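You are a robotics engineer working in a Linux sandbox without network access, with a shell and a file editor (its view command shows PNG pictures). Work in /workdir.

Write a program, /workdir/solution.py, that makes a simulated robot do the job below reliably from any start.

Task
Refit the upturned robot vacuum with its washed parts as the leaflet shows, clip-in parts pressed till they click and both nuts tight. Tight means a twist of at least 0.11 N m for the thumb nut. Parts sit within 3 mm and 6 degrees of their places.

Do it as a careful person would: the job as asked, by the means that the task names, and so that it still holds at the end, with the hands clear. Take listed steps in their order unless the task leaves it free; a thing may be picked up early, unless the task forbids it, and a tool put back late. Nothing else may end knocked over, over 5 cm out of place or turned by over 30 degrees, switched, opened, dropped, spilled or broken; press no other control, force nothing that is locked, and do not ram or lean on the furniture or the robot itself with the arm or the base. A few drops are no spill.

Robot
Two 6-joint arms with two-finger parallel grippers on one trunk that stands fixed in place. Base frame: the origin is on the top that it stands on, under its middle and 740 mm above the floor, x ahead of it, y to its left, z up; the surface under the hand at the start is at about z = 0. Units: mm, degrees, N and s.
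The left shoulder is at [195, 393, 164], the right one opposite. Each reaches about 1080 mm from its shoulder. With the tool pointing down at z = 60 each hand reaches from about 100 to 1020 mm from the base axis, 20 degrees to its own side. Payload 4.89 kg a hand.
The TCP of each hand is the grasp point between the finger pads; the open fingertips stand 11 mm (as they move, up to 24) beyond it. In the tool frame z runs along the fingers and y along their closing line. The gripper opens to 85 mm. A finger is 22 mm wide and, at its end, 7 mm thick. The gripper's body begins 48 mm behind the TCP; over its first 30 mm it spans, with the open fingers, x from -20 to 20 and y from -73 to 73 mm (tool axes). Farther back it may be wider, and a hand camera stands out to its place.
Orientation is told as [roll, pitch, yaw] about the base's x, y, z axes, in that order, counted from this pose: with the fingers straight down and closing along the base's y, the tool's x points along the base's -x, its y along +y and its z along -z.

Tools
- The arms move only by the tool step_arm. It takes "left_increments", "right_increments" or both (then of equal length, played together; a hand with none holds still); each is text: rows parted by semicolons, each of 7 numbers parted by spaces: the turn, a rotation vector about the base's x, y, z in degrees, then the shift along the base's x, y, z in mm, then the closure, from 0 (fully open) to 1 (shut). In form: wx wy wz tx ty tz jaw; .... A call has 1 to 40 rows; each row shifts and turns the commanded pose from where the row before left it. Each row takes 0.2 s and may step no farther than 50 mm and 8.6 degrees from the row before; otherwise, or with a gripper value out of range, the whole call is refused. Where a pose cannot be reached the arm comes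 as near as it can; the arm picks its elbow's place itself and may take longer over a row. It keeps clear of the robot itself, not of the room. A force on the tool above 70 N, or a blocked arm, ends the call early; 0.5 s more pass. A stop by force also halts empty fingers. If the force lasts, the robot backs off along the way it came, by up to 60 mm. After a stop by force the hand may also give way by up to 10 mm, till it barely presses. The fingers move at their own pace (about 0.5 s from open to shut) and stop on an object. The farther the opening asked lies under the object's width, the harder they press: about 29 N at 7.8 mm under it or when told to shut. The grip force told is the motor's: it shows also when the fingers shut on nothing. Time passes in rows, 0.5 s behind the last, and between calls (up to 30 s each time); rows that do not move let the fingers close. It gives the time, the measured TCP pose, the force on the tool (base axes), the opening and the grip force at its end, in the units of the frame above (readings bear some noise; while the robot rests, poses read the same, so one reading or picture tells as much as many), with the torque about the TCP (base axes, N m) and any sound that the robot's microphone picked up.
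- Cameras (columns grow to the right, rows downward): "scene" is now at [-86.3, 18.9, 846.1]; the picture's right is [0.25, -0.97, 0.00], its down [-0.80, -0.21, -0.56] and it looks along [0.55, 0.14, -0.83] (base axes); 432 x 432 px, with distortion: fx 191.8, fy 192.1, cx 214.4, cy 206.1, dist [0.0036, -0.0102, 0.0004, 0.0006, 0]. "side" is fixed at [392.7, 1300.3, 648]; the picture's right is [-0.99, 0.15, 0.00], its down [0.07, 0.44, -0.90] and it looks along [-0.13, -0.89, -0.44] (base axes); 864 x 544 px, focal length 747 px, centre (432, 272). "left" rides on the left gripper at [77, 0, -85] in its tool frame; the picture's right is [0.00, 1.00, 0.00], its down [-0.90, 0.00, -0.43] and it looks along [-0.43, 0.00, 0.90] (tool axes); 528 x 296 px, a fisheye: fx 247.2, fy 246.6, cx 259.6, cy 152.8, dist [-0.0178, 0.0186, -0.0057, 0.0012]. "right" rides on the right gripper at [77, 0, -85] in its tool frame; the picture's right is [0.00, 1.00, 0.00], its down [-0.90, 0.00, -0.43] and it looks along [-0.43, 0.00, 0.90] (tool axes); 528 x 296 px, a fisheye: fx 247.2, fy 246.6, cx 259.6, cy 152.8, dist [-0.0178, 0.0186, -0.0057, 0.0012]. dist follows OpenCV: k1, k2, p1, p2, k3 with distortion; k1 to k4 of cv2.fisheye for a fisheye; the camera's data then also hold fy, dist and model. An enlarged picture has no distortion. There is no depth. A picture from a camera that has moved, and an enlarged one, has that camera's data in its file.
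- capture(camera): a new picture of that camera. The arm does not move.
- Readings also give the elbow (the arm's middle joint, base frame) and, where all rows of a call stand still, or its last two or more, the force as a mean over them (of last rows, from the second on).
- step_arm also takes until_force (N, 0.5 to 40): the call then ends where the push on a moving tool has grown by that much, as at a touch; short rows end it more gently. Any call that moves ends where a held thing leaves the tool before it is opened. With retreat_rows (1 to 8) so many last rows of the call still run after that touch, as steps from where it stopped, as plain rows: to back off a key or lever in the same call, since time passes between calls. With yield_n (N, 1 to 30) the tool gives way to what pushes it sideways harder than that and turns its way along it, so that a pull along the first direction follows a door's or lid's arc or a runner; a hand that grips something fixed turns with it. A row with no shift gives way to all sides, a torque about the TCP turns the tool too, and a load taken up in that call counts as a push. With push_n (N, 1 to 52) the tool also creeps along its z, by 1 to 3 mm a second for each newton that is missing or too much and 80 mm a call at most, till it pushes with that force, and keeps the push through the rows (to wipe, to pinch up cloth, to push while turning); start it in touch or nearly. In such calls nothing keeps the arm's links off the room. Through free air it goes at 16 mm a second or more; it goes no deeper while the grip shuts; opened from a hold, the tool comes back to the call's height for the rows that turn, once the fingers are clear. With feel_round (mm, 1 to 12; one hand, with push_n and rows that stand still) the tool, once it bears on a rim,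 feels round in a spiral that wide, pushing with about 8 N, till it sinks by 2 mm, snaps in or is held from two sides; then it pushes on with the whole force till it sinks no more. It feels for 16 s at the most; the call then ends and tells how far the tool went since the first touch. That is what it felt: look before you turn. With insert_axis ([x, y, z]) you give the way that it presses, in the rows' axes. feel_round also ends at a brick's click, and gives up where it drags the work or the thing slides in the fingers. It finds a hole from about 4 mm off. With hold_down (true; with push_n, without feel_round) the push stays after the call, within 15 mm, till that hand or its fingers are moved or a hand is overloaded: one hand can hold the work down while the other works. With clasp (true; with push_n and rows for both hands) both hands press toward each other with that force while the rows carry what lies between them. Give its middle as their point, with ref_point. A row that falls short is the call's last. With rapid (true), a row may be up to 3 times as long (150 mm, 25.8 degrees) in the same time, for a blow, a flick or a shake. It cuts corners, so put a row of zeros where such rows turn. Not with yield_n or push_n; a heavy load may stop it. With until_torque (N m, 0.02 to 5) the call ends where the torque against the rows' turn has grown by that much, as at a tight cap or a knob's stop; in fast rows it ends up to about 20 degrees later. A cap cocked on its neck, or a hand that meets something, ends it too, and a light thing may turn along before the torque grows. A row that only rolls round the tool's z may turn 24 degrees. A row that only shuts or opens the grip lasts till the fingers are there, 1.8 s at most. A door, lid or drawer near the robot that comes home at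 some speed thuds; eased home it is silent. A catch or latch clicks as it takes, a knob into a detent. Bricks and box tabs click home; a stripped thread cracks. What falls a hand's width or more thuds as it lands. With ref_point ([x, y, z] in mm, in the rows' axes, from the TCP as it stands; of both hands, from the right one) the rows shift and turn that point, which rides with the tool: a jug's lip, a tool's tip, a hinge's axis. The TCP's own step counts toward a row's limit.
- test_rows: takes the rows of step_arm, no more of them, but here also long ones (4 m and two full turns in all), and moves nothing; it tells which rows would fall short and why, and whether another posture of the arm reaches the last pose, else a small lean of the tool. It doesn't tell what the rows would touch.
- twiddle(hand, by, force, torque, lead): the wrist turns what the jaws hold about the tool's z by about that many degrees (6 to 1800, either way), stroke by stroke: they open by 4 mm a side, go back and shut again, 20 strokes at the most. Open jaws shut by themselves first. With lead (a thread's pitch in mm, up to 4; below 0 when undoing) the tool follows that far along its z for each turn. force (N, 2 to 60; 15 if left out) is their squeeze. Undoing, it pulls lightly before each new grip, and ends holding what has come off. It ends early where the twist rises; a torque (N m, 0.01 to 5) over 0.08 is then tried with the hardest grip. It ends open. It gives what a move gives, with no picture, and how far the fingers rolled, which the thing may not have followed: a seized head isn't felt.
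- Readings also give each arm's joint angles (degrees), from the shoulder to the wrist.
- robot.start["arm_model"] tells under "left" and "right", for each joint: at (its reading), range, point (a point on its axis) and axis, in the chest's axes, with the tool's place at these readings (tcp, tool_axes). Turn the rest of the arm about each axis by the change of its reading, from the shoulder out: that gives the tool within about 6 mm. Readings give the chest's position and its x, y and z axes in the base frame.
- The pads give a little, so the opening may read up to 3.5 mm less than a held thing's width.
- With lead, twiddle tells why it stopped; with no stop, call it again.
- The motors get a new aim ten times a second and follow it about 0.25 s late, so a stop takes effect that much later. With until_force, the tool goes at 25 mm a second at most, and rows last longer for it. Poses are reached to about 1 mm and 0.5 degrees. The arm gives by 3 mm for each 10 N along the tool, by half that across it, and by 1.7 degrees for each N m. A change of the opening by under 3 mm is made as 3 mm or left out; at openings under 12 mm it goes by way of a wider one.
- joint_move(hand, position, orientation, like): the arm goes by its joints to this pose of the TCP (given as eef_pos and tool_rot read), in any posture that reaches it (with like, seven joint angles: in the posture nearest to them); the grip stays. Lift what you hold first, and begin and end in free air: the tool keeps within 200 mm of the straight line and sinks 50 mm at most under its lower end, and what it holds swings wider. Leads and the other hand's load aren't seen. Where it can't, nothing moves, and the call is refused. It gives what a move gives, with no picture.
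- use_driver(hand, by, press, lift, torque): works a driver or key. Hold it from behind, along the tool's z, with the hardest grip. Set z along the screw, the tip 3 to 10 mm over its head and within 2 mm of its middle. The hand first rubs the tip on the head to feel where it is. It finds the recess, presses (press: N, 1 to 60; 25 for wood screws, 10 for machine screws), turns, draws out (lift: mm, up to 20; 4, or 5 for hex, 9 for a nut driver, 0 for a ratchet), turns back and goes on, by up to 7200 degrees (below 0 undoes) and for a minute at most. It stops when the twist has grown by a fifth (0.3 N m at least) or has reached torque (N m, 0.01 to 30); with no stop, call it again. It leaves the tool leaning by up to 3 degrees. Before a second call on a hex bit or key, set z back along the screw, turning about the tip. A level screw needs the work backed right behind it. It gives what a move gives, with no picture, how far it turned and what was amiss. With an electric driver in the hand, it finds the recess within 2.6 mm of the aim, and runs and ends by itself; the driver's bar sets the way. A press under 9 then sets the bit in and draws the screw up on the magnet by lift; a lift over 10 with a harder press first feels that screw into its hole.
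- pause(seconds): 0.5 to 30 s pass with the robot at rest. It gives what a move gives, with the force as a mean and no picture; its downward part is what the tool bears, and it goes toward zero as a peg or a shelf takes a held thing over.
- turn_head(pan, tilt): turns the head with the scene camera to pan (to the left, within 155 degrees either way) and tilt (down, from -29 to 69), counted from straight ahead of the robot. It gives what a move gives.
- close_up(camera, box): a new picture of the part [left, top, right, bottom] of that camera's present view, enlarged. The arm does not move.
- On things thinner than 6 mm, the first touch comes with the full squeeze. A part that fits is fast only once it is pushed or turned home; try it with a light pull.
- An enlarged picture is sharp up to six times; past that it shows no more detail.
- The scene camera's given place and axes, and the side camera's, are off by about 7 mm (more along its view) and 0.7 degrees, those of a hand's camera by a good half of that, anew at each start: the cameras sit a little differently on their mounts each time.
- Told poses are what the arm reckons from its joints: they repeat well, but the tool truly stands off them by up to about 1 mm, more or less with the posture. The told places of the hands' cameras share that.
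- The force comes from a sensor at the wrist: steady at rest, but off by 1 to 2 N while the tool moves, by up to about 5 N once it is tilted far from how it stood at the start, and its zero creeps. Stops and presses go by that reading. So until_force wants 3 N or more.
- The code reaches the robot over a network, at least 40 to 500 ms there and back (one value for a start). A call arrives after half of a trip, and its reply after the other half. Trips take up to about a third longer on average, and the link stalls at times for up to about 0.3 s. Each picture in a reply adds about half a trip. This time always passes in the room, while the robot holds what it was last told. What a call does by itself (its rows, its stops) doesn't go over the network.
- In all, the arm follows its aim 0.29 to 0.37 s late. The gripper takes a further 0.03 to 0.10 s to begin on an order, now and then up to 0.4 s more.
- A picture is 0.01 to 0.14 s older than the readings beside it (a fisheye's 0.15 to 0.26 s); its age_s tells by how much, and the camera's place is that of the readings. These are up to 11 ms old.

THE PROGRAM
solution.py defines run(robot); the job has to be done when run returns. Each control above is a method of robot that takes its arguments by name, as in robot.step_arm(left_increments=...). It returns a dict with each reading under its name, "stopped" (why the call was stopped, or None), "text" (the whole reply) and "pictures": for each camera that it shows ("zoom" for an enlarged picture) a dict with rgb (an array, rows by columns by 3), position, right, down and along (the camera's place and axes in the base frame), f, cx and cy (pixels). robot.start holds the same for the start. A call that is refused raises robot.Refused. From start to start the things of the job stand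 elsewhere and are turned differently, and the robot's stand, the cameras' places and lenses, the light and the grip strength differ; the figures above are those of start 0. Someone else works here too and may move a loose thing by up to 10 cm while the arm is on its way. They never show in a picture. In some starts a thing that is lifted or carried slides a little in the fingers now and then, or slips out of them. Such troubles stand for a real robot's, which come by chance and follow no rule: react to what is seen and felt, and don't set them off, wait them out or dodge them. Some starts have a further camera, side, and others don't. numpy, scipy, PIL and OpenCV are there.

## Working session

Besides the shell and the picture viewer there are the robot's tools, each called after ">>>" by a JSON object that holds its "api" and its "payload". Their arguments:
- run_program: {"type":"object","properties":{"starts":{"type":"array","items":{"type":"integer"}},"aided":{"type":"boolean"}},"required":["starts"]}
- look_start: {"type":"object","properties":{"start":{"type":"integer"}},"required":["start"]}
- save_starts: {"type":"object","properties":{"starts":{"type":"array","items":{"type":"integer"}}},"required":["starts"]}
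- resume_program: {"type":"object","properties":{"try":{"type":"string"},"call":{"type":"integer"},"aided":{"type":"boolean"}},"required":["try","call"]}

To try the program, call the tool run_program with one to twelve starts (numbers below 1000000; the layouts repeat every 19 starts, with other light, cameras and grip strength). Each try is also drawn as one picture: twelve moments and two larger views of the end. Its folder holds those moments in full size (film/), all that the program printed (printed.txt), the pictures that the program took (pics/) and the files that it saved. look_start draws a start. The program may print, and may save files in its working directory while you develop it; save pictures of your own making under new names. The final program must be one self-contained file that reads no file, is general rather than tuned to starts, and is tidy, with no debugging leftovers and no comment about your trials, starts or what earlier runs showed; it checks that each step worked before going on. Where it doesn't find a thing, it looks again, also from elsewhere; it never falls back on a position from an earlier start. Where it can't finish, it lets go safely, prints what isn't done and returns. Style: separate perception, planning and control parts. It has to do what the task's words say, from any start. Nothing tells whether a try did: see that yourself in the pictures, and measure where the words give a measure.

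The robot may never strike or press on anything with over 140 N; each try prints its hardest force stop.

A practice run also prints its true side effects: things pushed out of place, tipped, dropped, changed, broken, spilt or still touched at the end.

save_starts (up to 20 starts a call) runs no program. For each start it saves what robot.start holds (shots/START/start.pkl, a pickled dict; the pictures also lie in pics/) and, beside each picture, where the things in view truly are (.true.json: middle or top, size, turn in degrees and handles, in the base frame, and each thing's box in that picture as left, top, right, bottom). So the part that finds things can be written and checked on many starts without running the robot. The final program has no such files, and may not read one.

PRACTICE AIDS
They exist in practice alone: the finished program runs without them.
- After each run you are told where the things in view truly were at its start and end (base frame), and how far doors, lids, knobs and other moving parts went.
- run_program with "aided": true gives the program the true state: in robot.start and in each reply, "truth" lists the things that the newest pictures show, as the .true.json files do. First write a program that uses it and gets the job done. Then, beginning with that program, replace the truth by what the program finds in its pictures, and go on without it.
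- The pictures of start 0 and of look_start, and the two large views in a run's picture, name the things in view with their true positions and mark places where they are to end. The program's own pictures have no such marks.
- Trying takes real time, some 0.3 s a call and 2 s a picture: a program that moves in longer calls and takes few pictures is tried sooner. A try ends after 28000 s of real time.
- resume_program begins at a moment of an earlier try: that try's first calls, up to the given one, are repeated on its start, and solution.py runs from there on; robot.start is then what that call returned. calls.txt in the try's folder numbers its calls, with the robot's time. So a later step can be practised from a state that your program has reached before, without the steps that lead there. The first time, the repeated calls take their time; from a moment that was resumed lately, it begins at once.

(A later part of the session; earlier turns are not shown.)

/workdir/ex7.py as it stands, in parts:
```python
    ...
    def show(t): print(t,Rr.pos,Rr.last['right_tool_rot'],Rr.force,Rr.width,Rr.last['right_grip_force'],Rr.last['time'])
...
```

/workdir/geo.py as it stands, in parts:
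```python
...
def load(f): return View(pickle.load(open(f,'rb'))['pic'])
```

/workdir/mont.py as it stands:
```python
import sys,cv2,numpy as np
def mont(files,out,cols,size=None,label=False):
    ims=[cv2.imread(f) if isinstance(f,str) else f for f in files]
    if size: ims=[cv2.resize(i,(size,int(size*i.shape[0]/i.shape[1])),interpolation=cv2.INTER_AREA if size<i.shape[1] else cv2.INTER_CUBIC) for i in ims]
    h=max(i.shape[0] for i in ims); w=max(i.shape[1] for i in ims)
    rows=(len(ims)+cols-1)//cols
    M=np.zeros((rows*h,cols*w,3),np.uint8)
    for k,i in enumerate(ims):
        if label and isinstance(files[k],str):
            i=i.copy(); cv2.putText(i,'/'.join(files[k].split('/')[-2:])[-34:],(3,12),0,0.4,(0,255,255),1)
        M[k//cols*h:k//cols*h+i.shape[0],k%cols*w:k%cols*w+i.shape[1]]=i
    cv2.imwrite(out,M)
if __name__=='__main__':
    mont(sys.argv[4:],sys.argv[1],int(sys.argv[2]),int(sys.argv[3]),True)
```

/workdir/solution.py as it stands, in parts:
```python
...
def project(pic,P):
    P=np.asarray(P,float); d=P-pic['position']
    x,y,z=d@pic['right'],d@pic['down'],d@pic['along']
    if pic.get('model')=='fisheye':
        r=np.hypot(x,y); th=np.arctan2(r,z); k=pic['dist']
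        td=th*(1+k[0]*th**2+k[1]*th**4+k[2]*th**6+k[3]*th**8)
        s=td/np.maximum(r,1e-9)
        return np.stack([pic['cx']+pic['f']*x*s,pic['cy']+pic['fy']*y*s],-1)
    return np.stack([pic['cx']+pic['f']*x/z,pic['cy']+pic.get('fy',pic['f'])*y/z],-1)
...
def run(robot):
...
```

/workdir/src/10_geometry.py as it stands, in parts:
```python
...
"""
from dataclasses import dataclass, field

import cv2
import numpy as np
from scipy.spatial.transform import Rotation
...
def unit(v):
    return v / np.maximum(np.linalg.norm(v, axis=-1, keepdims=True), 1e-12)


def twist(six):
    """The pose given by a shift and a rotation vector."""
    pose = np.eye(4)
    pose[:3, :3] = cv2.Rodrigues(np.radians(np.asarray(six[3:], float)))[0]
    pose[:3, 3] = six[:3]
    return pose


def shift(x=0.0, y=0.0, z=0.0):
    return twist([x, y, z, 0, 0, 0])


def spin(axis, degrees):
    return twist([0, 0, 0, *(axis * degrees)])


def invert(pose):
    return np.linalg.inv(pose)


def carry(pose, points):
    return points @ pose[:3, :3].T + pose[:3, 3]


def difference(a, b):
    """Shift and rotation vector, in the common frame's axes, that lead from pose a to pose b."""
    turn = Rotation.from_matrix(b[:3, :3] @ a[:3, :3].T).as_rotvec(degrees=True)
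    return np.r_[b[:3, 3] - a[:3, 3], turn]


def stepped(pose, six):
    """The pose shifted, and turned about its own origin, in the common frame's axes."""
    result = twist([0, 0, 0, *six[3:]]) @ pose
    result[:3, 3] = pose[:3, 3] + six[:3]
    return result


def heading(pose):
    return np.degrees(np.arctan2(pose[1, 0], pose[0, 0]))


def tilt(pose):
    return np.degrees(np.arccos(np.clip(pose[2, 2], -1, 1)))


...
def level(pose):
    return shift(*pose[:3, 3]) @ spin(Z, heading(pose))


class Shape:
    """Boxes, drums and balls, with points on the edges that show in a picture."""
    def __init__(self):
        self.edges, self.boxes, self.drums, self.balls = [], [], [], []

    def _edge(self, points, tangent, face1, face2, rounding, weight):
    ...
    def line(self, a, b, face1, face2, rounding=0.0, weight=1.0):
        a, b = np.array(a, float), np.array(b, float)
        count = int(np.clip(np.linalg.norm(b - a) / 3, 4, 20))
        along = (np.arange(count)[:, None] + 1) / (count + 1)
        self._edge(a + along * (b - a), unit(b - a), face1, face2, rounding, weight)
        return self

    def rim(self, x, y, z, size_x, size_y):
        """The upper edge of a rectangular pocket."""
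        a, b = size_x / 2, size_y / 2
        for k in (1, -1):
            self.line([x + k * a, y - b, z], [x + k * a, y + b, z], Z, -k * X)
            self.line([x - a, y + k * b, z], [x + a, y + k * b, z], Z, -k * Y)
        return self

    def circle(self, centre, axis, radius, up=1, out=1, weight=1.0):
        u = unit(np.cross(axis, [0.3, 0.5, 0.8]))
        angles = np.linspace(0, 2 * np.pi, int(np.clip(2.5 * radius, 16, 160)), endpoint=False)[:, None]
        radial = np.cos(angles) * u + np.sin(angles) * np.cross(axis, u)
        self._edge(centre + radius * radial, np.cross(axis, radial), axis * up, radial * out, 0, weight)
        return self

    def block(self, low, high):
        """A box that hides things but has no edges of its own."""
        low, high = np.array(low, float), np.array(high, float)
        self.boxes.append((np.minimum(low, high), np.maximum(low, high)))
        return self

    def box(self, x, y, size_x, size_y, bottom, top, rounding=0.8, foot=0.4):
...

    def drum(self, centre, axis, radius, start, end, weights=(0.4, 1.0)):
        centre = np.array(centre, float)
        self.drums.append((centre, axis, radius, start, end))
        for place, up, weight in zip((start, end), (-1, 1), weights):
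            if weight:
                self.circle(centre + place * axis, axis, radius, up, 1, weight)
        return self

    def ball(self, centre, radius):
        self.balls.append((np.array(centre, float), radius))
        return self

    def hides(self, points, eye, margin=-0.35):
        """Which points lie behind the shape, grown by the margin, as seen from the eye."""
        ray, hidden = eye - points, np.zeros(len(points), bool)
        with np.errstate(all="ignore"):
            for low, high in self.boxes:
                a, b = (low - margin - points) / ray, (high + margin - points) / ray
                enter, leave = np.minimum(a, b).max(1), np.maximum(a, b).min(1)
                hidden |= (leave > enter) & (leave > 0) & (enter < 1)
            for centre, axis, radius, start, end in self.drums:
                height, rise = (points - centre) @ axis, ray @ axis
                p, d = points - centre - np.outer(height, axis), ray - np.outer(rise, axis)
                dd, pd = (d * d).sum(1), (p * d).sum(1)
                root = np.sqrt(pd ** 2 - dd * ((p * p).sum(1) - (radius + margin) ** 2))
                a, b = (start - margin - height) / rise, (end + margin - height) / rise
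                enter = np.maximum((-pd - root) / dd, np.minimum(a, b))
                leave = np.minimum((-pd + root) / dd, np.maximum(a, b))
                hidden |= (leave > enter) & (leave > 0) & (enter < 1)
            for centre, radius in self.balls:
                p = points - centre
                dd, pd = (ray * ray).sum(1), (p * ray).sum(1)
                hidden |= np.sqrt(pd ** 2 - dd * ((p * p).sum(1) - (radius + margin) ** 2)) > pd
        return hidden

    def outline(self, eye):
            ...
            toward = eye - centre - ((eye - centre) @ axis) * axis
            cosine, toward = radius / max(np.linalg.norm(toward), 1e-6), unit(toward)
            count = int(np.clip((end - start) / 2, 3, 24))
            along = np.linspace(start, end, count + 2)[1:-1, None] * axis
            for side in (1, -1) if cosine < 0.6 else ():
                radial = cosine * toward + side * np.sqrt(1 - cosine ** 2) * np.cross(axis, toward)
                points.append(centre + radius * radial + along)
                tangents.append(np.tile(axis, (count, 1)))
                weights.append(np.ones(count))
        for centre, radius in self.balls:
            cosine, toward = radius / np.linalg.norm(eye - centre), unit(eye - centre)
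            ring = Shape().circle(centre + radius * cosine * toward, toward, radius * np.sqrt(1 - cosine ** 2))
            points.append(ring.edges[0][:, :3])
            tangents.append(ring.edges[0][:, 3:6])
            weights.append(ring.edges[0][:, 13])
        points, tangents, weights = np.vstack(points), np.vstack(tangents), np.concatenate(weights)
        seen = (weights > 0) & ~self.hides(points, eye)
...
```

View /tmp/a.png

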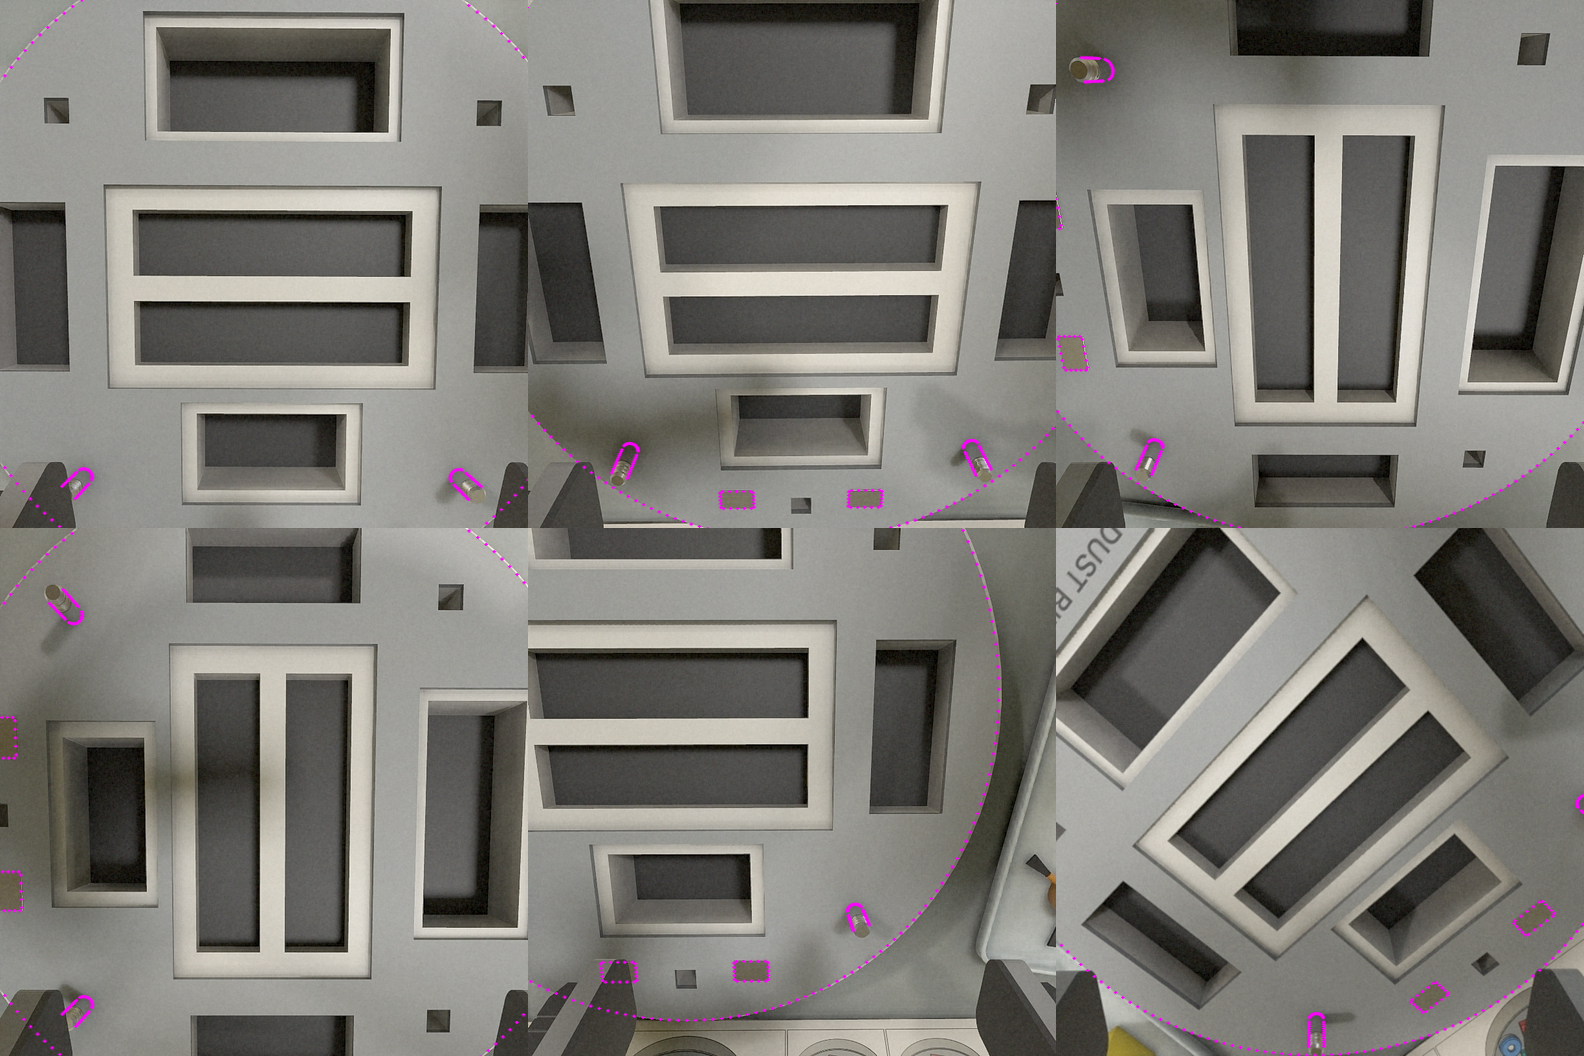

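```bash
cd /workdir; python3 - <<'E'
import re
s=open('src/10_geometry.py').read()
s=s.replace('''from dataclasses import dataclass, field

import cv2''','''from dataclasses import dataclass
from functools import cached_property

import cv2''')
s=s.replace('''        self.edges, self.boxes, self.drums, self.balls = [], [], [], []
''','''        self.edges, self.boxes, self.drums, self.balls, self.spots = [], [], [], [], []
''')
s=s.replace('''    def hides(self, points''','''    def paint(self, colour, points):
        """Notes points at which the shape shows a colour."""
        self.spots.append((colour, np.array(points, float)))
        return self

    def add(self, other, offset, above, weight):
        """Joins another shape to this one; only its edges above a height are kept."""
        edges = np.vstack(other.edges)
        edges[:, :3] += offset
        edges[:, 13] *= weight
        self.edges.append(edges[edges[:, 2] > above])
        self.boxes += [(low + offset, high + offset) for low, high in other.boxes]
        self.drums += [(centre + offset, *rest, weight * side) for centre, *rest, side in other.drums]
        self.balls += [(centre + offset, radius) for centre, radius in other.balls]
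        return self

    @property
    def radius(self):
        return np.linalg.norm(np.vstack(self.edges)[:, :2], axis=1).max()

    def hides(self, points''')
s=s.replace('''    def drum(self, centre, axis, radius, start, end, weights=(0.4, 1.0)):
        centre = np.array(centre, float)
        self.drums.append((centre, axis, radius, start, end))''','''    def drum(self, centre, axis, radius, start, end, weights=(0.4, 1.0), side=1.0):
        centre = np.array(centre, float)
        self.drums.append((centre, axis, radius, start, end, side))''')
s=s.replace('''            for centre, axis, radius, start, end in self.drums:
                height''','''            for centre, axis, radius, start, end, _ in self.drums:
                height''')
s=s.replace('''        for centre, axis, radius, start, end in self.drums:
            toward''','''        for centre, axis, radius, start, end, weight in self.drums:
            toward''')
s=s.replace("weights.append(np.ones(count))","weights.append(np.full(count, weight))")
open('src/10_geometry.py','w').write(s.rstrip()+'\n')
E
cat > src/20_models.py <<'E'
# ======================================================================================
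# The vacuum, its parts and the leaflet's order
# ======================================================================================

TRAY, TOP, LEDGE = 4.3, 66.0, 62.0      # heights of a tray's floor, the vacuum's underside and its ledges
ORIGIN = (0, 0, 0)

# Colours as logarithms against the grey of the bench: brightness, red over green, blue over green.
DARK, WHITE, PALE = (-0.9, 0.0, 0.08), (0.15, 0.07, 0.0), (0.25, 0.05, -0.05)
BLUE, NAVY, SLATE = (-0.1, -0.12, 0.4), (-0.45, -0.5, 0.42), (-0.3, -0.1, 0.1)
GREEN, TEAL, YELLOW = (-0.4, -0.7, -0.55), (-0.6, -0.9, -0.05), (-0.35, 0.12, -1.2)
ORANGE, RED = (-0.35, 0.6, -0.8), (-0.65, 1.2, -0.3)


def grid(xs, ys, z):
    return [(x, y, z) for x in xs for y in ys]


def wreath(radius, z, count=8):
    angles = np.linspace(0, 2 * np.pi, count, endpoint=False)
    return np.c_[radius * np.cos(angles), radius * np.sin(angles), np.full(count, z)]


def vacuum_shape():
    shape = Shape().circle(TOP * Z, Z, 151.9, weight=0.4)
    shape.rim(-94, 0, TOP, 55.4, 115.4).rim(-94, 0, LEDGE, 45.4, 105.4)
    shape.rim(78, 0, TOP, 49.4, 85.4).rim(78, 0, LEDGE, 37.4, 71.4)
    shape.rim(0, 0, TOP, 93.4, 153.4).rim(127, 0, TOP, 11, 11)
    for k in (1, -1):
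        shape.rim(21 * k, 0, LEDGE, 30.2, 129.4).rim(0, 112 * k, TOP, 77.4, 35.4)
        shape.rim(-79, 97 * k, TOP, 11, 11).rim(122.2, 35 * k, TOP + 0.3, 11.7, 18)
        shape.drum((89, 89 * k, 0), Z, 4, TOP, 91, (0.4, 0))
    return shape


def battery_shape():
    shape = Shape().box(0, 0, 36, 70, 0, 35).box(0, 0, 6, 28, 34, 47.5, foot=0)
    return shape.paint(BLUE, grid((-12, 12), (-28, -20, 20, 28), 35))


def cover_shape():
    return Shape().box(0, 0, 48, 84, 0, 16).paint(DARK, grid((-18, 0, 18), (-35, 0, 35), 16))


def roller_shape(colour):
    shape = Shape().drum((0, 0, 14), Y, 14, -58, 58, (0.7, 0.7)).drum((0, 0, 14), Y, 8, -64, 64, (0.7, 0.7))
    return shape.paint(colour, grid((-5, 5), (-46, -23, 0, 23, 46), 26))


def guard_shape():
    shape = Shape()
    for k in (1, -1):
        shape.box(42 * k, 0, 8, 152, 0, 13.5).box(0, 72 * k, 92, 8, 0, 13.5)
    return shape.paint(TEAL, grid((-42, 42), (-55, -20, 20, 55), 13.5) + grid((-25, 25), (-72, 72), 13.5))


def drive_shape():
    shape = Shape().box(0, 0, 76, 34, 0, 26.6)
    shape.drum((0, 0, 25), Y, 26.2, -7.3, 7.3, (0.3, 0.3), 0.3).drum((0, 0, 25), Y, 16, -9, 9, (1, 1), 0)
    return shape.paint(DARK, grid((-32, 32), (-12, 0, 12), 26.6) + [(0, 0, 51)])


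def cup_shape():
    shape = Shape().box(0, 0, 44, 104, 0, 36.4).rim(0, 0, 36.4, 38.4, 98.5)
    shape.box(0, 0, 38, 5.7, 35, 53.3, foot=0)
    return shape.paint(SLATE, grid((-10, 10), (-40, -20, 20, 40), 36.4))


def filter_shape(colour):
    return Shape().box(0, 0, 36, 44, 0, 48.5).paint(colour, grid((-14, 0, 14), (-19.5, 19.5), 48.5))


def lid_shape():
    return Shape().box(0, 0, 54, 114, 0, 22).paint(RED, grid((-22, 22), (-48, -16, 16, 48), 22))


def castor_shape():
    shape = Shape().drum(ORIGIN, Z, 14, 16.4, 27.4, (0.7, 0.7)).ball((0, 0, 29.4), 11)
    return shape.paint(WHITE, wreath(4, 39.6)).paint(DARK, wreath(12.7, 27.4))


def brush_shape():
    shape = Shape().drum(ORIGIN, Z, 13, 0, 14.5).circle(14.5 * Z, Z, 4.7, out=-1)
    for angle in (0, 120, 240):
        arm = spin(Z, angle)
        for k in (1, -1):
            shape.line(*carry(arm, np.array([[22, 2 * k, 3], [36, 4 * k, 3]])), Z, Z, weight=0.5)
        shape.paint(DARK, carry(arm, np.array([[28, 0, 3], [33, 0, 3]])))
    return shape.paint(ORANGE, wreath(9, 14.5))


def nut_shape():
    shape = Shape().drum(ORIGIN, Z, 12, 0, 12).circle(12 * Z, Z, 4.5, out=-1, weight=0.5)
    return shape.paint(DARK, np.vstack([wreath(8, 12), wreath(1, 12, 3)]))


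def disc_shape():
    shape = Shape().drum(ORIGIN, Z, 26, 17.25, 25.25, (0.7, 1)).drum(ORIGIN, Z, 9, 25.25, 31.7, (0.3, 0.3), 0.3)
    return shape.paint(WHITE, wreath(20, 25.25))


def pad_shape():
    shape = Shape().drum(ORIGIN, Z, 27, 3, 9, (1, 1)).drum(ORIGIN, Z, 24, 0, 12, (0, 0.3), 0)
    return shape.circle(12 * Z, Z, 9.7, out=-1).paint(NAVY, wreath(18, 12))


def hand_shape(opening):
    """The fingers, in the tool's frame."""
    shape, half, tip = Shape(), opening / 2, fingertip(opening)
    for k in (1, -1):
        shape.block((-11, k * half, tip - 38), (11, k * (half + 7), tip))
        shape.block((-11, k * (half + 5), tip - 38), (11, k * (half + 14), tip - 9))
        shape.block((-14, k * (half + 5), -50), (14, k * (half + 26), tip - 30))
        shape.block((-20, 0, -80), (20, k * 73, tip - 52))
    return shape


def fingertip(opening):
    """How far the fingertips stand beyond the TCP."""
    return np.interp(opening, (0, 10, 25, 40, 55, 70, 85), (24.1, 24.3, 23.8, 22.7, 20.1, 16.5, 11.0))
E
cat > src/30_perception.py <<'E'
# ======================================================================================
# Perception
# ======================================================================================

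DIRECTIONS = 8      # edge directions told apart in a search
RESTING = np.array([20, 20, 0.6, 0.2, 0.2, 10])     # how far a resting thing may be from a first guess


def camera_pose(picture):
    pose = np.eye(4)
    u, _, vt = np.linalg.svd(np.array([picture["right"], picture["down"], picture["along"]]).T)
    pose[:3, :3], pose[:3, 3] = u @ vt, picture["position"]
    return pose


@dataclass
class Fit:
    pose: np.ndarray
    support: float      # share of the outline in view that shows as edges
    amount: float       # number of outline points that do
    colour: float = 1.0

    @property
    def quality(self):
        return self.support * np.sqrt(self.colour) * min(1.0, self.amount / 20)


class View:
    """An enlarged picture from a hand's camera."""

    def __init__(self, picture, mount, distance, blockers):
        self.told = camera_pose(picture)
        self.camera = self.told @ twist(mount)
        self.focal, self.centre = picture["f"], np.array([picture["cx"], picture["cy"]]) - 0.5
        self.image = cv2.GaussianBlur(picture["rgb"].astype(np.float32), (0, 0), 0.8)
        self.size = np.array(self.image.shape[1::-1])
        self.scale = self.focal / distance
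        self.blockers = list(blockers)      # shapes, with their poses, that stand before the camera
        self._likeness = {}

    @property
    def eye(self):
        return self.camera[:3, 3]

    def pixels(self, points):
        """Where points given in the camera's frame show."""
        return points[..., :2] / np.maximum(points[..., 2:], 1.0) * self.focal + self.centre

    def inside(self, pixels, margin=5):
        return ((pixels > margin) & (pixels < self.size - 1 - margin)).all(-1)

    def free(self, points):
        """Which points of the room are in the picture and not behind a blocker."""
        seen = self.inside(self.pixels(carry(invert(self.camera), points)))
        for shape, pose in self.blockers:
            back = invert(pose)
            seen &= ~shape.hides(carry(back, points), carry(back, self.eye), 1.2)
        return seen

    def outline(self, shape, pose):
        points, tangents, weights = shape.outline(carry(invert(pose), self.eye))
        seen = self.free(carry(pose, points))
        return points[seen], tangents[seen], weights[seen]

    def normals(self, points, tangents):
        """Directions in the picture across edges that are given in the camera's frame."""
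        return unit(self.pixels(points + 0.1 * tangents) - self.pixels(points))[:, ::-1] * [1, -1]

    def edges_near(self, pixels, normals, reach):
        """The likeliest edge within reach across each pixel, and its contrast."""
        steps = np.arange(-np.ceil(reach) - 1, np.ceil(reach) + 1.1, 0.5)
        across = pixels[:, None] + normals[:, None] * steps[:, None]
        profile = 0
        for along in (-3, -1.5, 0, 1.5, 3):
            at = (across + along * normals[:, None, ::-1] * [1, -1]).astype(np.float32)
            profile = profile + cv2.remap(self.image, at[..., 0], at[..., 1], cv2.INTER_LINEAR,
                                          borderMode=cv2.BORDER_REPLICATE) / 5
        slope = np.linalg.norm(profile[:, 2:] - profile[:, :-2], axis=2)
        before, here, after = slope[:, :-2], slope[:, 1:-1], slope[:, 2:]
        contrast = here / (profile[:, 2:-2].mean(2) + 25) * ((here > before) & (here >= after))
        best = (np.sqrt(contrast) * np.exp(-0.5 * (steps[2:-2] / (0.6 * reach)) ** 2)).argmax(1)
        at = np.arange(len(best)), best
        between = 0.25 * (before[at] - after[at]) / np.minimum(before[at] - 2 * here[at] + after[at], -1e-6)
        return pixels + normals * (steps[2:-2][best] + np.clip(between, -0.5, 0.5))[:, None], contrast[at]

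    @cached_property
    def ridges(self):
        """For each direction, how surely an edge runs close by."""
        smooth = cv2.GaussianBlur(self.image, (0, 0), 0.9)
        light = smooth.mean(2, keepdims=True) + 25
        du, dv = (cv2.Sobel(smooth, cv2.CV_32F, a, 1 - a) / (8 * light) for a in (1, 0))
        field = cv2.GaussianBlur(np.dstack([(du * du - dv * dv).sum(2), (2 * du * dv).sum(2)]), (0, 0), 1.0)
        power = np.linalg.norm(field, axis=2) + 1e-9
        strength = power / (power + 0.025 ** 2)
        width = 2 * int(round(1.2 * self.scale)) + 1
        kernel = cv2.getStructuringElement(cv2.MORPH_ELLIPSE, (width, width))
        layers = []
        for angle in np.arange(DIRECTIONS) * 2 * np.pi / DIRECTIONS:
            agreement = np.maximum(field @ np.float32([np.cos(angle), np.sin(angle)]) / power, 0) ** 3
            layers.append(cv2.GaussianBlur(cv2.dilate(strength * agreement, kernel), (0, 0), 0.6 * self.scale))
        return np.array(layers)

    @cached_property
    def tone(self):
        """Brightness, red over green and blue over green, all against the picture's grey."""
        logs = np.log(cv2.GaussianBlur(self.image, (0, 0), 1.0) + 8)
        sample = logs[::4, ::4].reshape(-1, 3)
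        logs -= np.median(sample[sample.min(1) >= np.percentile(sample.min(1), 45)], axis=0)
        return np.dstack([logs.mean(2), logs[..., 0] - logs[..., 1], logs[..., 2] - logs[..., 1]])

    def likeness(self, colour):
        if colour not in self._likeness:
            leeway = 0.1 + 0.3 * np.hypot(*colour[1:])
            gap = (self.tone - colour) / (0.4, leeway, leeway)
            self._likeness[colour] = np.exp(-0.5 * (gap ** 2).sum(2))
        return self._likeness[colour]

    def sample(self, layers, which, points, offsets):
        """Values of the layers where the points show after each offset; all in the camera's frame."""
        x, y, z = (np.float32(points[:, i]) + np.float32(offsets[:, i, None]) for i in range(3))
        z = np.float32(self.focal) / np.maximum(z, 1)
        u = np.clip(x * z + np.float32(self.centre[0] + 0.5), 0, self.size[0] - 1).astype(np.int32)
        v = np.clip(y * z + np.float32(self.centre[1] + 0.5), 0, self.size[1] - 1).astype(np.int32)
        return layers.ravel()[(which * self.size[1] + v) * self.size[0] + u]

    def colour_match(self, shape, pose, offsets=np.zeros((1, 3))):
        """How well the shape's colours show at the pose, shifted by each offset."""
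        back, values = invert(self.camera), []
        for colour, spots in shape.spots:
            points = carry(pose, spots)
            if len(offsets) == 1:
                points = points[self.free(points) & ~shape.hides(spots, carry(invert(pose), self.eye))]
            values.append(self.sample(self.likeness(colour), 0, carry(back, points), offsets @ back[:3, :3].T))
        values = np.hstack(values + [np.full((len(offsets), 1), 0.8)])
        return values.mean(1)

    def match(self, shape, pose, offsets, masked=False):
        """How well the shape shows at the pose, shifted by each offset."""
        points, tangents, weights = (self.outline(shape, pose) if masked
                                     else shape.outline(carry(invert(pose), self.eye)))
        if len(points) < 8:
            return np.zeros(len(offsets))
        some = np.linspace(0, len(points) - 1, min(len(points), 80)).astype(int)
        back = invert(self.camera)
        seen = back @ pose
        points, weights = carry(seen, points[some]), weights[some]
        normals = self.normals(points, tangents[some] @ seen[:3, :3].T)
        which = np.round(np.arctan2(normals[:, 1], normals[:, 0]) * DIRECTIONS / np.pi).astype(int) % DIRECTIONS
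        edges = self.sample(self.ridges, which, points, offsets @ back[:3, :3].T) @ weights / weights.sum()
        return edges * np.sqrt(self.colour_match(shape, pose, offsets))


class Trace:
    """A shape's outline, paired with the edges found near it in one view."""

    def __init__(self, view, shape, pose, reach):
        self.view = view
        self.points, tangents, self.weights = view.outline(shape, pose)
        self.count = self.weights.sum()
        if not len(self.points):
            self.found = self.normals = np.zeros((0, 2))
            self.scale = 1.0
            return
        seen = invert(view.camera) @ pose
        points = carry(seen, self.points)
        self.scale = view.focal / np.median(points[:, 2])
        self.normals = view.normals(points, tangents @ seen[:3, :3].T)
        self.found, contrast = view.edges_near(view.pixels(points), self.normals, max(2.0, reach * self.scale))
        self.weights = self.weights * np.clip((contrast - 0.015) / 0.03, 0, 1)

    def misfit(self, seen):
        """Distances in mm from the outline to its edges, for a pose in the camera's frame."""
        return ((self.view.pixels(carry(seen, self.points)) - self.found) * self.normals).sum(1) / self.scale

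    def fit(self, pose):
        close = np.abs(self.misfit(invert(self.view.camera) @ pose)) < 0.35 + 0.6 / self.scale
        amount = (self.weights * close).sum()
        return Fit(pose, amount / max(self.count, 1e-6), amount)


def adjust(traces, seen_from, values, spreads, reach):
    """One robust least-squares step; seen_from(values) gives each trace's pose in its camera's frame."""
    def misfit(v):
        return np.concatenate([trace.misfit(pose) for trace, pose in zip(traces, seen_from(v))])

    start = misfit(values)
    slopes = np.array([(misfit(values + 1e-3 * e) - start) / 1e-3 for e in np.eye(len(values))]).T
    trust = np.concatenate([trace.weights for trace in traces]) / 0.4 ** 2
    step = np.zeros(len(values))
    for _ in range(4):
        weights = trust / (1 + ((start + slopes @ step) / max(0.15, 0.25 * reach)) ** 2)
        step = -np.linalg.solve(slopes.T @ (slopes * weights[:, None]) + np.diag(1 / spreads ** 2),
                                slopes.T @ (weights * start) + values / spreads ** 2)
    return values + step


def refine(view, shape, guess, spreads=RESTING, frame=None, reaches=(3, 2, 1.2, 0.8), start=None):
    """Fits the shape's pose to the picture's edges. The spreads count in the axes of the frame."""
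    frame = shift(*guess[:3, 3]) if frame is None else frame
    rest, back = invert(frame) @ guess, invert(view.camera)
    values = np.zeros(6) if start is None else difference(np.eye(4), invert(frame) @ start @ invert(rest))
    for reach in reaches:
        trace = Trace(view, shape, frame @ twist(values) @ rest, reach)
        values = adjust([trace], lambda v: [back @ frame @ twist(v) @ rest], values, spreads, reach)
    fit = trace.fit(frame @ twist(values) @ rest)
    fit.colour = view.colour_match(shape, fit.pose)[0]
    return fit


def peaks(found, count, apart):
    """The best of the scored poses, no two closer than the given distance."""
    best = []
    for _, pose in sorted(found, key=lambda item: -item[0]):
        if all(np.linalg.norm(pose[:3, 3] - other[:3, 3]) > apart for other in best):
            best.append(pose)
            if len(best) == count:
                break
    return best


def search(view, shape, period, centre, span, count=5):
    """Fits of a shape that rests on the level of the centre, within the span round it; best first."""
    pitch, tile = 2.5, 80
    steps = np.arange(-tile / 2, tile / 2, pitch)
    offsets = np.array(grid(steps, steps, 0))
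    turns = np.linspace(0, period, int(np.radians(period) * shape.radius / 3.5) + 1, endpoint=False)
    tiles = np.arange(-np.ceil(span / tile - 0.5), np.ceil(span / tile - 0.5) + 1) * tile
    found = []
    for middle in centre + np.array(grid(tiles, tiles, 0)):
        pixels = view.pixels(carry(invert(view.camera), middle + offsets))
        some = offsets[view.inside(pixels) & (np.abs(middle + offsets - centre).max(1) <= span)]
        for turn in turns if len(some) > 1 else ():
            pose = shift(*middle) @ spin(Z, turn)
            scores = view.match(shape, pose, some)
            found += [(scores[i], shift(*some[i]) @ pose) for i in np.argsort(-scores)[:3 if period else 60]]
    fits = [refine(view, shape, pose) for pose in peaks(found, count, 12)]
    return sorted(fits, key=lambda fit: -fit.quality)


def calibrate(views, poses, shape):
    """A camera's error on its mount, from views of the vacuum and its pose in each of them."""
    told, vacuum = [view.told for view in views], poses[0]
    spreads = np.r_[[5, 5, 5, 0.6, 0.6, 0.6], [20, 20, 0.5, 0.05, 0.05, 5],
                    np.tile([0.4, 0.4, 0.4, 0.08, 0.08, 0.08], len(views))]

    def seen_from(v):
        return [invert(stepped(camera @ twist(v[:6]), v[12 + 6 * i:18 + 6 * i])) @ stepped(vacuum, v[6:12])
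                for i, camera in enumerate(told)]

    traces = [Trace(view, shape, pose, 0.8) for view, pose in zip(views, poses)]
    values = np.zeros(len(spreads))
    for reach in (40, 10, 3, 1, 0.6, 0.6):
        values = adjust(traces, seen_from, values, spreads, reach)
    strays = np.abs(values[12:]).reshape(-1, 6)[:, :3].max()
    return values[:6], level(stepped(vacuum, values[6:12])), strays
E
cat > build.py <<'E'
import glob,sys
parts=[open(f).read().strip() for f in sorted(glob.glob('/workdir/src/*.py'))]
text='\n\n\n'.join(parts)+'\n'
open('/workdir/core.py','w').write(text)
for extra in sys.argv[1:]: text+='\n\n'+open('/workdir/'+extra).read()
if len(sys.argv)>1 or 'def run(' in text: open('/workdir/solution.py','w').write(text)
E
cat > dbg.py <<'E'
import cv2,numpy as np,pickle,json
from core import *
from mont import mont
np.set_printoptions(precision=2,suppress=True,linewidth=170)
def overlay(view,items,label=''):
    im=np.ascontiguousarray((255*(view.image[...,::-1]/255.)**.75).astype(np.uint8))
    for shape,pose in items:
        t=Trace(view,shape,pose,.8); seen=invert(view.camera)@pose
        if not len(t.points): continue
        ok=(np.abs(t.misfit(seen))<.35+.6/t.scale)&(t.weights>.05)
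        for u,o in zip(view.pixels(carry(seen,t.points)),ok): cv2.circle(im,tuple(int(a*16) for a in u),18,(0,255,0) if o else (255,0,255),-1,cv2.LINE_AA,4)
    cv2.putText(im,label,(3,14),0,.5,(0,255,255),1)
    return im
def xyz(p): return np.r_[p[:3,3],heading(p),tilt(p)].round(2)
def picfile(f):
    j=json.load(open(f+'.json')); j['rgb']=cv2.imread(f+'.png')[...,::-1]; return j
E
python3 build.py; cat runs/003_start0/pics/013_zoom.json
```

```text
{"position": [356.8, -198.8, 369.4], "right": [0.0059, 1.0, -0.0015], "down": [1.0, -0.0059, 0.0034], "along": [0.0034, -0.0016, -1.0], "f": 381.4, "cx": 250.4, "cy": 270.8, "age_s": 0.21}
```

```bash
cd /workdir; cat > t_search.py <<'E'
from dbg import *
import time
MO=pickle.load(open('mount0.pkl','rb'))
def conv(m): return np.r_[m[:3],-m[3:]]
S=dict(battery=(battery_shape(),180,1),cover=(cover_shape(),180,1),green=(roller_shape(GREEN),180,1),orange=(roller_shape(ORANGE),180,1),guard=(guard_shape(),180,1),drive=(drive_shape(),180,2),brush=(brush_shape(),120,2),nut=(nut_shape(),0,2),
 cup=(cup_shape(),180,1),pleat=(filter_shape(WHITE),180,1),foam=(filter_shape(YELLOW),180,1),lid=(lid_shape(),180,1),castor=(castor_shape(),0,1),disc=(disc_shape(),0,2),pad=(pad_shape(),0,2))
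if __name__=='__main__':
  ims=[]
  for f,m,c,names in (('017',1,(350,440,TRAY),list(S)[:8]),('013',0,(350,-220,TRAY),list(S)[8:])):
    pic=picfile('runs/003_start0/pics/%s_zoom'%f); v=View(pic,conv(MO[m]),350,[])
    tool=v.told@invert(shift(77,0,-85)@spin(Y,-25.5)@spin(Z,90)); v.blockers=[(hand_shape(85),tool)]
    items=[]
    for n,(sh,per,k) in S.items():
        t=time.time(); fs=search(v,sh,per,np.array(c),200)
        print(f,n,'%.1fs'%(time.time()-t),' | '.join('%s q%.2f s%.2f c%.2f'%(xyz(a.pose)[[0,1,3]].round(),a.quality,a.support,a.colour) for a in fs[:3]))
        if n in names:
            items+=[(sh,a.pose) for a in fs[:k]]
            for col,sp in sh.spots:
                uv=v.pixels(carry(invert(v.camera)@fs[0].pose,sp)).round().astype(int); print('      ',col,np.median(v.tone[uv[:,1],uv[:,0]],0))
    ims.append(overlay(v,items)); ims.append(np.dstack([(v.ridges.max(0)*255).astype(np.uint8)]*3))
  mont(ims,'/tmp/a.png',2,750)
E
python3 t_search.py
```

```text
017 battery 1.1s [283. 528. 171.] q0.87 s0.96 c0.83 | [322. 557.  86.] q0.27 s0.42 c0.41 | [309. 526.   9.] q0.23 s0.37 c0.41
       (-0.1, -0.12, 0.4) [ 0.08 -0.13  0.33]
017 cover 1.1s [225. 531. 171.] q0.61 s0.80 c0.58 | [231. 352.  81.] q0.29 s0.40 c0.51 | [246. 548.  84.] q0.28 s0.39 c0.50
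       (-0.9, 0.0, 0.08) [-0.48  0.02  0.04]
017 green 1.9s [339. 483. 171.] q0.88 s0.99 c0.80 | [424. 460. 171.] q0.60 s0.67 c0.80 | [429. 489. 171.] q0.51 s0.57 c0.80
       (-0.4, -0.7, -0.55) [-0.47 -0.75 -0.53]
017 orange 2.0s [393. 474. 171.] q0.71 s0.79 c0.80 | [405. 474.   8.] q0.29 s0.33 c0.80 | [387. 498.   9.] q0.24 s0.27 c0.80
       (-0.35, 0.6, -0.8) [-0.43  0.61 -0.77]
017 guard 2.7s [475. 461. 171.] q0.78 s0.87 c0.82 | [478. 479. 171.] q0.46 s0.63 c0.54 | [467. 469. 159.] q0.25 s0.40 c0.40
       (-0.6, -0.9, -0.05) [-0.74 -0.78 -0.07]
017 drive 1.4s [225. 373. 171.] q0.80 s0.90 c0.79 | [243. 437. 171.] q0.54 s0.64 c0.73 | [217. 436.  -0.] q0.32 s0.40 c0.63
       (-0.9, 0.0, 0.08) [-0.72  0.    0.04]
017 brush 0.7s [462. 336. 111.] q0.76 s0.98 c0.61 | [378. 350. 111.] q0.76 s0.98 c0.60 | [401. 527.  13.] q0.32 s0.44 c0.50
       (-0.9, 0.0, 0.08) [-1.38  0.04 -0.05]
       (-0.9, 0.0, 0.08) [-1.21  0.01 -0.04]
       (-0.9, 0.0, 0.08) [-1.18  0.02  0.01]
       (-0.35, 0.6, -0.8) [-0.5   0.47 -1.06]
017 nut 0.1s [308. 383.  -0.] q0.83 s0.91 c0.84 | [301. 342.  -0.] q0.64 s0.90 c0.51 | [212. 439.   0.] q0.48 s0.53 c0.82
       (-0.9, 0.0, 0.08) [-1.03  0.01  0.03]
017 cup 1.5s [234. 538. 171.] q0.31 s0.39 c0.64 | [261. 539.  79.] q0.24 s0.34 c0.49 | [230. 511. 171.] q0.23 s0.31 c0.55
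017 pleat 0.6s [341. 357. 168.] q0.35 s0.41 c0.70 | [227. 465.  94.] q0.32 s0.39 c0.67 | [216. 408.  90.] q0.30 s0.41 c0.55
017 foam 0.7s [372. 443. 169.] q0.21 s0.44 c0.23 | [467. 358.  91.] q0.19 s0.39 c0.24 | [390. 440. 171.] q0.17 s0.38 c0.30
017 lid 1.3s [407. 504. 171.] q0.25 s0.58 c0.18 | [225. 515. 171.] q0.23 s0.69 c0.11 | [379. 475. 171.] q0.20 s0.48 c0.18
017 castor 0.1s [312. 386.   0.] q0.33 s0.57 c0.33 | [306. 347.   0.] q0.33 s0.55 c0.35 | [221. 441.   0.] q0.32 s0.51 c0.40
017 disc 0.1s [202. 372.  -0.] q0.25 s0.41 c0.37 | [459. 430.   0.] q0.25 s0.32 c0.61 | [423. 347.   0.] q0.14 s0.22 c0.69
017 pad 0.1s [286. 543.  -0.] q0.18 s0.33 c0.31 | [276. 523.   0.] q0.17 s0.34 c0.25 | [272. 546.   0.] q0.17 s0.32 c0.28
013 battery 1.1s [ 499. -145.    1.] q0.23 s0.46 c0.25 | [ 485. -196.   10.] q0.22 s0.41 c0.29 | [ 450. -155.   -4.] q0.22 s0.41 c0.28
013 cover 1.2s [ 500. -185.  176.] q0.55 s0.78 c0.49 | [ 501. -160.   -1.] q0.39 s0.58 c0.45 | [ 500. -147.  174.] q0.36 s0.49 c0.54
013 green 2.1s [ 489. -170.  177.] q0.63 s0.71 c0.80 | [ 485. -183.  176.] q0.59 s0.66 c0.80 | [ 486. -203.  177.] q0.46 s0.52 c0.80
013 orange 2.1s [ 367. -418.  167.] q0.42 s0.47 c0.80 | [ 317. -421.   68.] q0.34 s0.40 c0.80 | [ 381. -420.    1.] q0.34 s0.38 c0.80
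013 guard 2.7s [ 479. -178.  176.] q0.15 s0.48 c0.10 | [ 468. -177.  176.] q0.14 s0.45 c0.10 | [ 476. -245.  178.] q0.12 s0.39 c0.09
013 drive 1.4s [ 493. -162.   87.] q0.41 s0.56 c0.54 | [ 491. -187.   86.] q0.33 s0.47 c0.50 | [ 507. -123.    2.] q0.27 s0.38 c0.50
013 brush 0.8s [ 277. -418.  117.] q0.40 s0.46 c0.75 | [ 389. -415.   90.] q0.34 s0.48 c0.52 | [ 367. -412.   11.] q0.28 s0.36 c0.61
013 nut 0.1s [ 493. -190.    0.] q0.33 s0.42 c0.64 | [ 489. -212.    0.] q0.25 s0.40 c0.42 | [ 230. -177.    0.] q0.14 s0.33 c0.27
013 cup 1.5s [ 485. -175.  176.] q0.68 s0.95 c0.51 | [ 484. -188.  176.] q0.49 s0.59 c0.69 | [ 444. -167.  177.] q0.42 s0.52 c0.65
       (-0.3, -0.1, 0.1) [-0.69 -0.13  0.09]
013 pleat 0.7s [ 401. -230.  176.] q0.91 s1.00 c0.82 | [ 418. -252.   87.] q0.45 s0.49 c0.84 | [ 311. -132.   -2.] q0.38 s0.44 c0.74
       (0.15, 0.07, 0.0) [ 0.34  0.04 -0.04]
013 foam 0.7s [ 406. -146.   -4.] q0.86 s0.89 c0.94 | [ 413. -187.  178.] q0.39 s0.62 c0.40 | [ 415. -138.  104.] q0.28 s0.37 c0.55
       (-0.35, 0.12, -1.2) [-0.28  0.15 -1.17]
013 lid 1.5s [ 476. -298.   -3.] q0.76 s0.82 c0.87 | [ 480. -232.  176.] q0.46 s0.66 c0.49 | [ 479. -266.  175.] q0.44 s0.54 c0.66
       (-0.65, 1.2, -0.3) [-0.8   1.24 -0.39]
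013 castor 0.1s [ 312. -225.    0.] q0.85 s1.00 c0.72 | [ 397. -222.    0.] q0.33 s0.49 c0.45 | [ 325. -238.   -0.] q0.28 s0.43 c0.42
       (0.15, 0.07, 0.0) [ 0.29  0.04 -0.04]
       (-0.9, 0.0, 0.08) [-0.74  0.01 -0.02]
013 disc 0.1s [ 317. -145.    0.] q0.88 s0.93 c0.90 | [ 307. -305.    0.] q0.73 s0.81 c0.80 | [ 410. -217.   -0.] q0.50 s0.57 c0.76
       (0.15, 0.07, 0.0) [ 0.19  0.03 -0.03]
013 pad 0.1s [ 228. -175.    0.] q0.84 s0.92 c0.83 | [ 222. -265.    0.] q0.75 s0.88 c0.72 | [ 315. -143.   -0.] q0.24 s0.74 c0.10
       (-0.45, -0.5, 0.42) [-0.36 -0.37  0.37]
```

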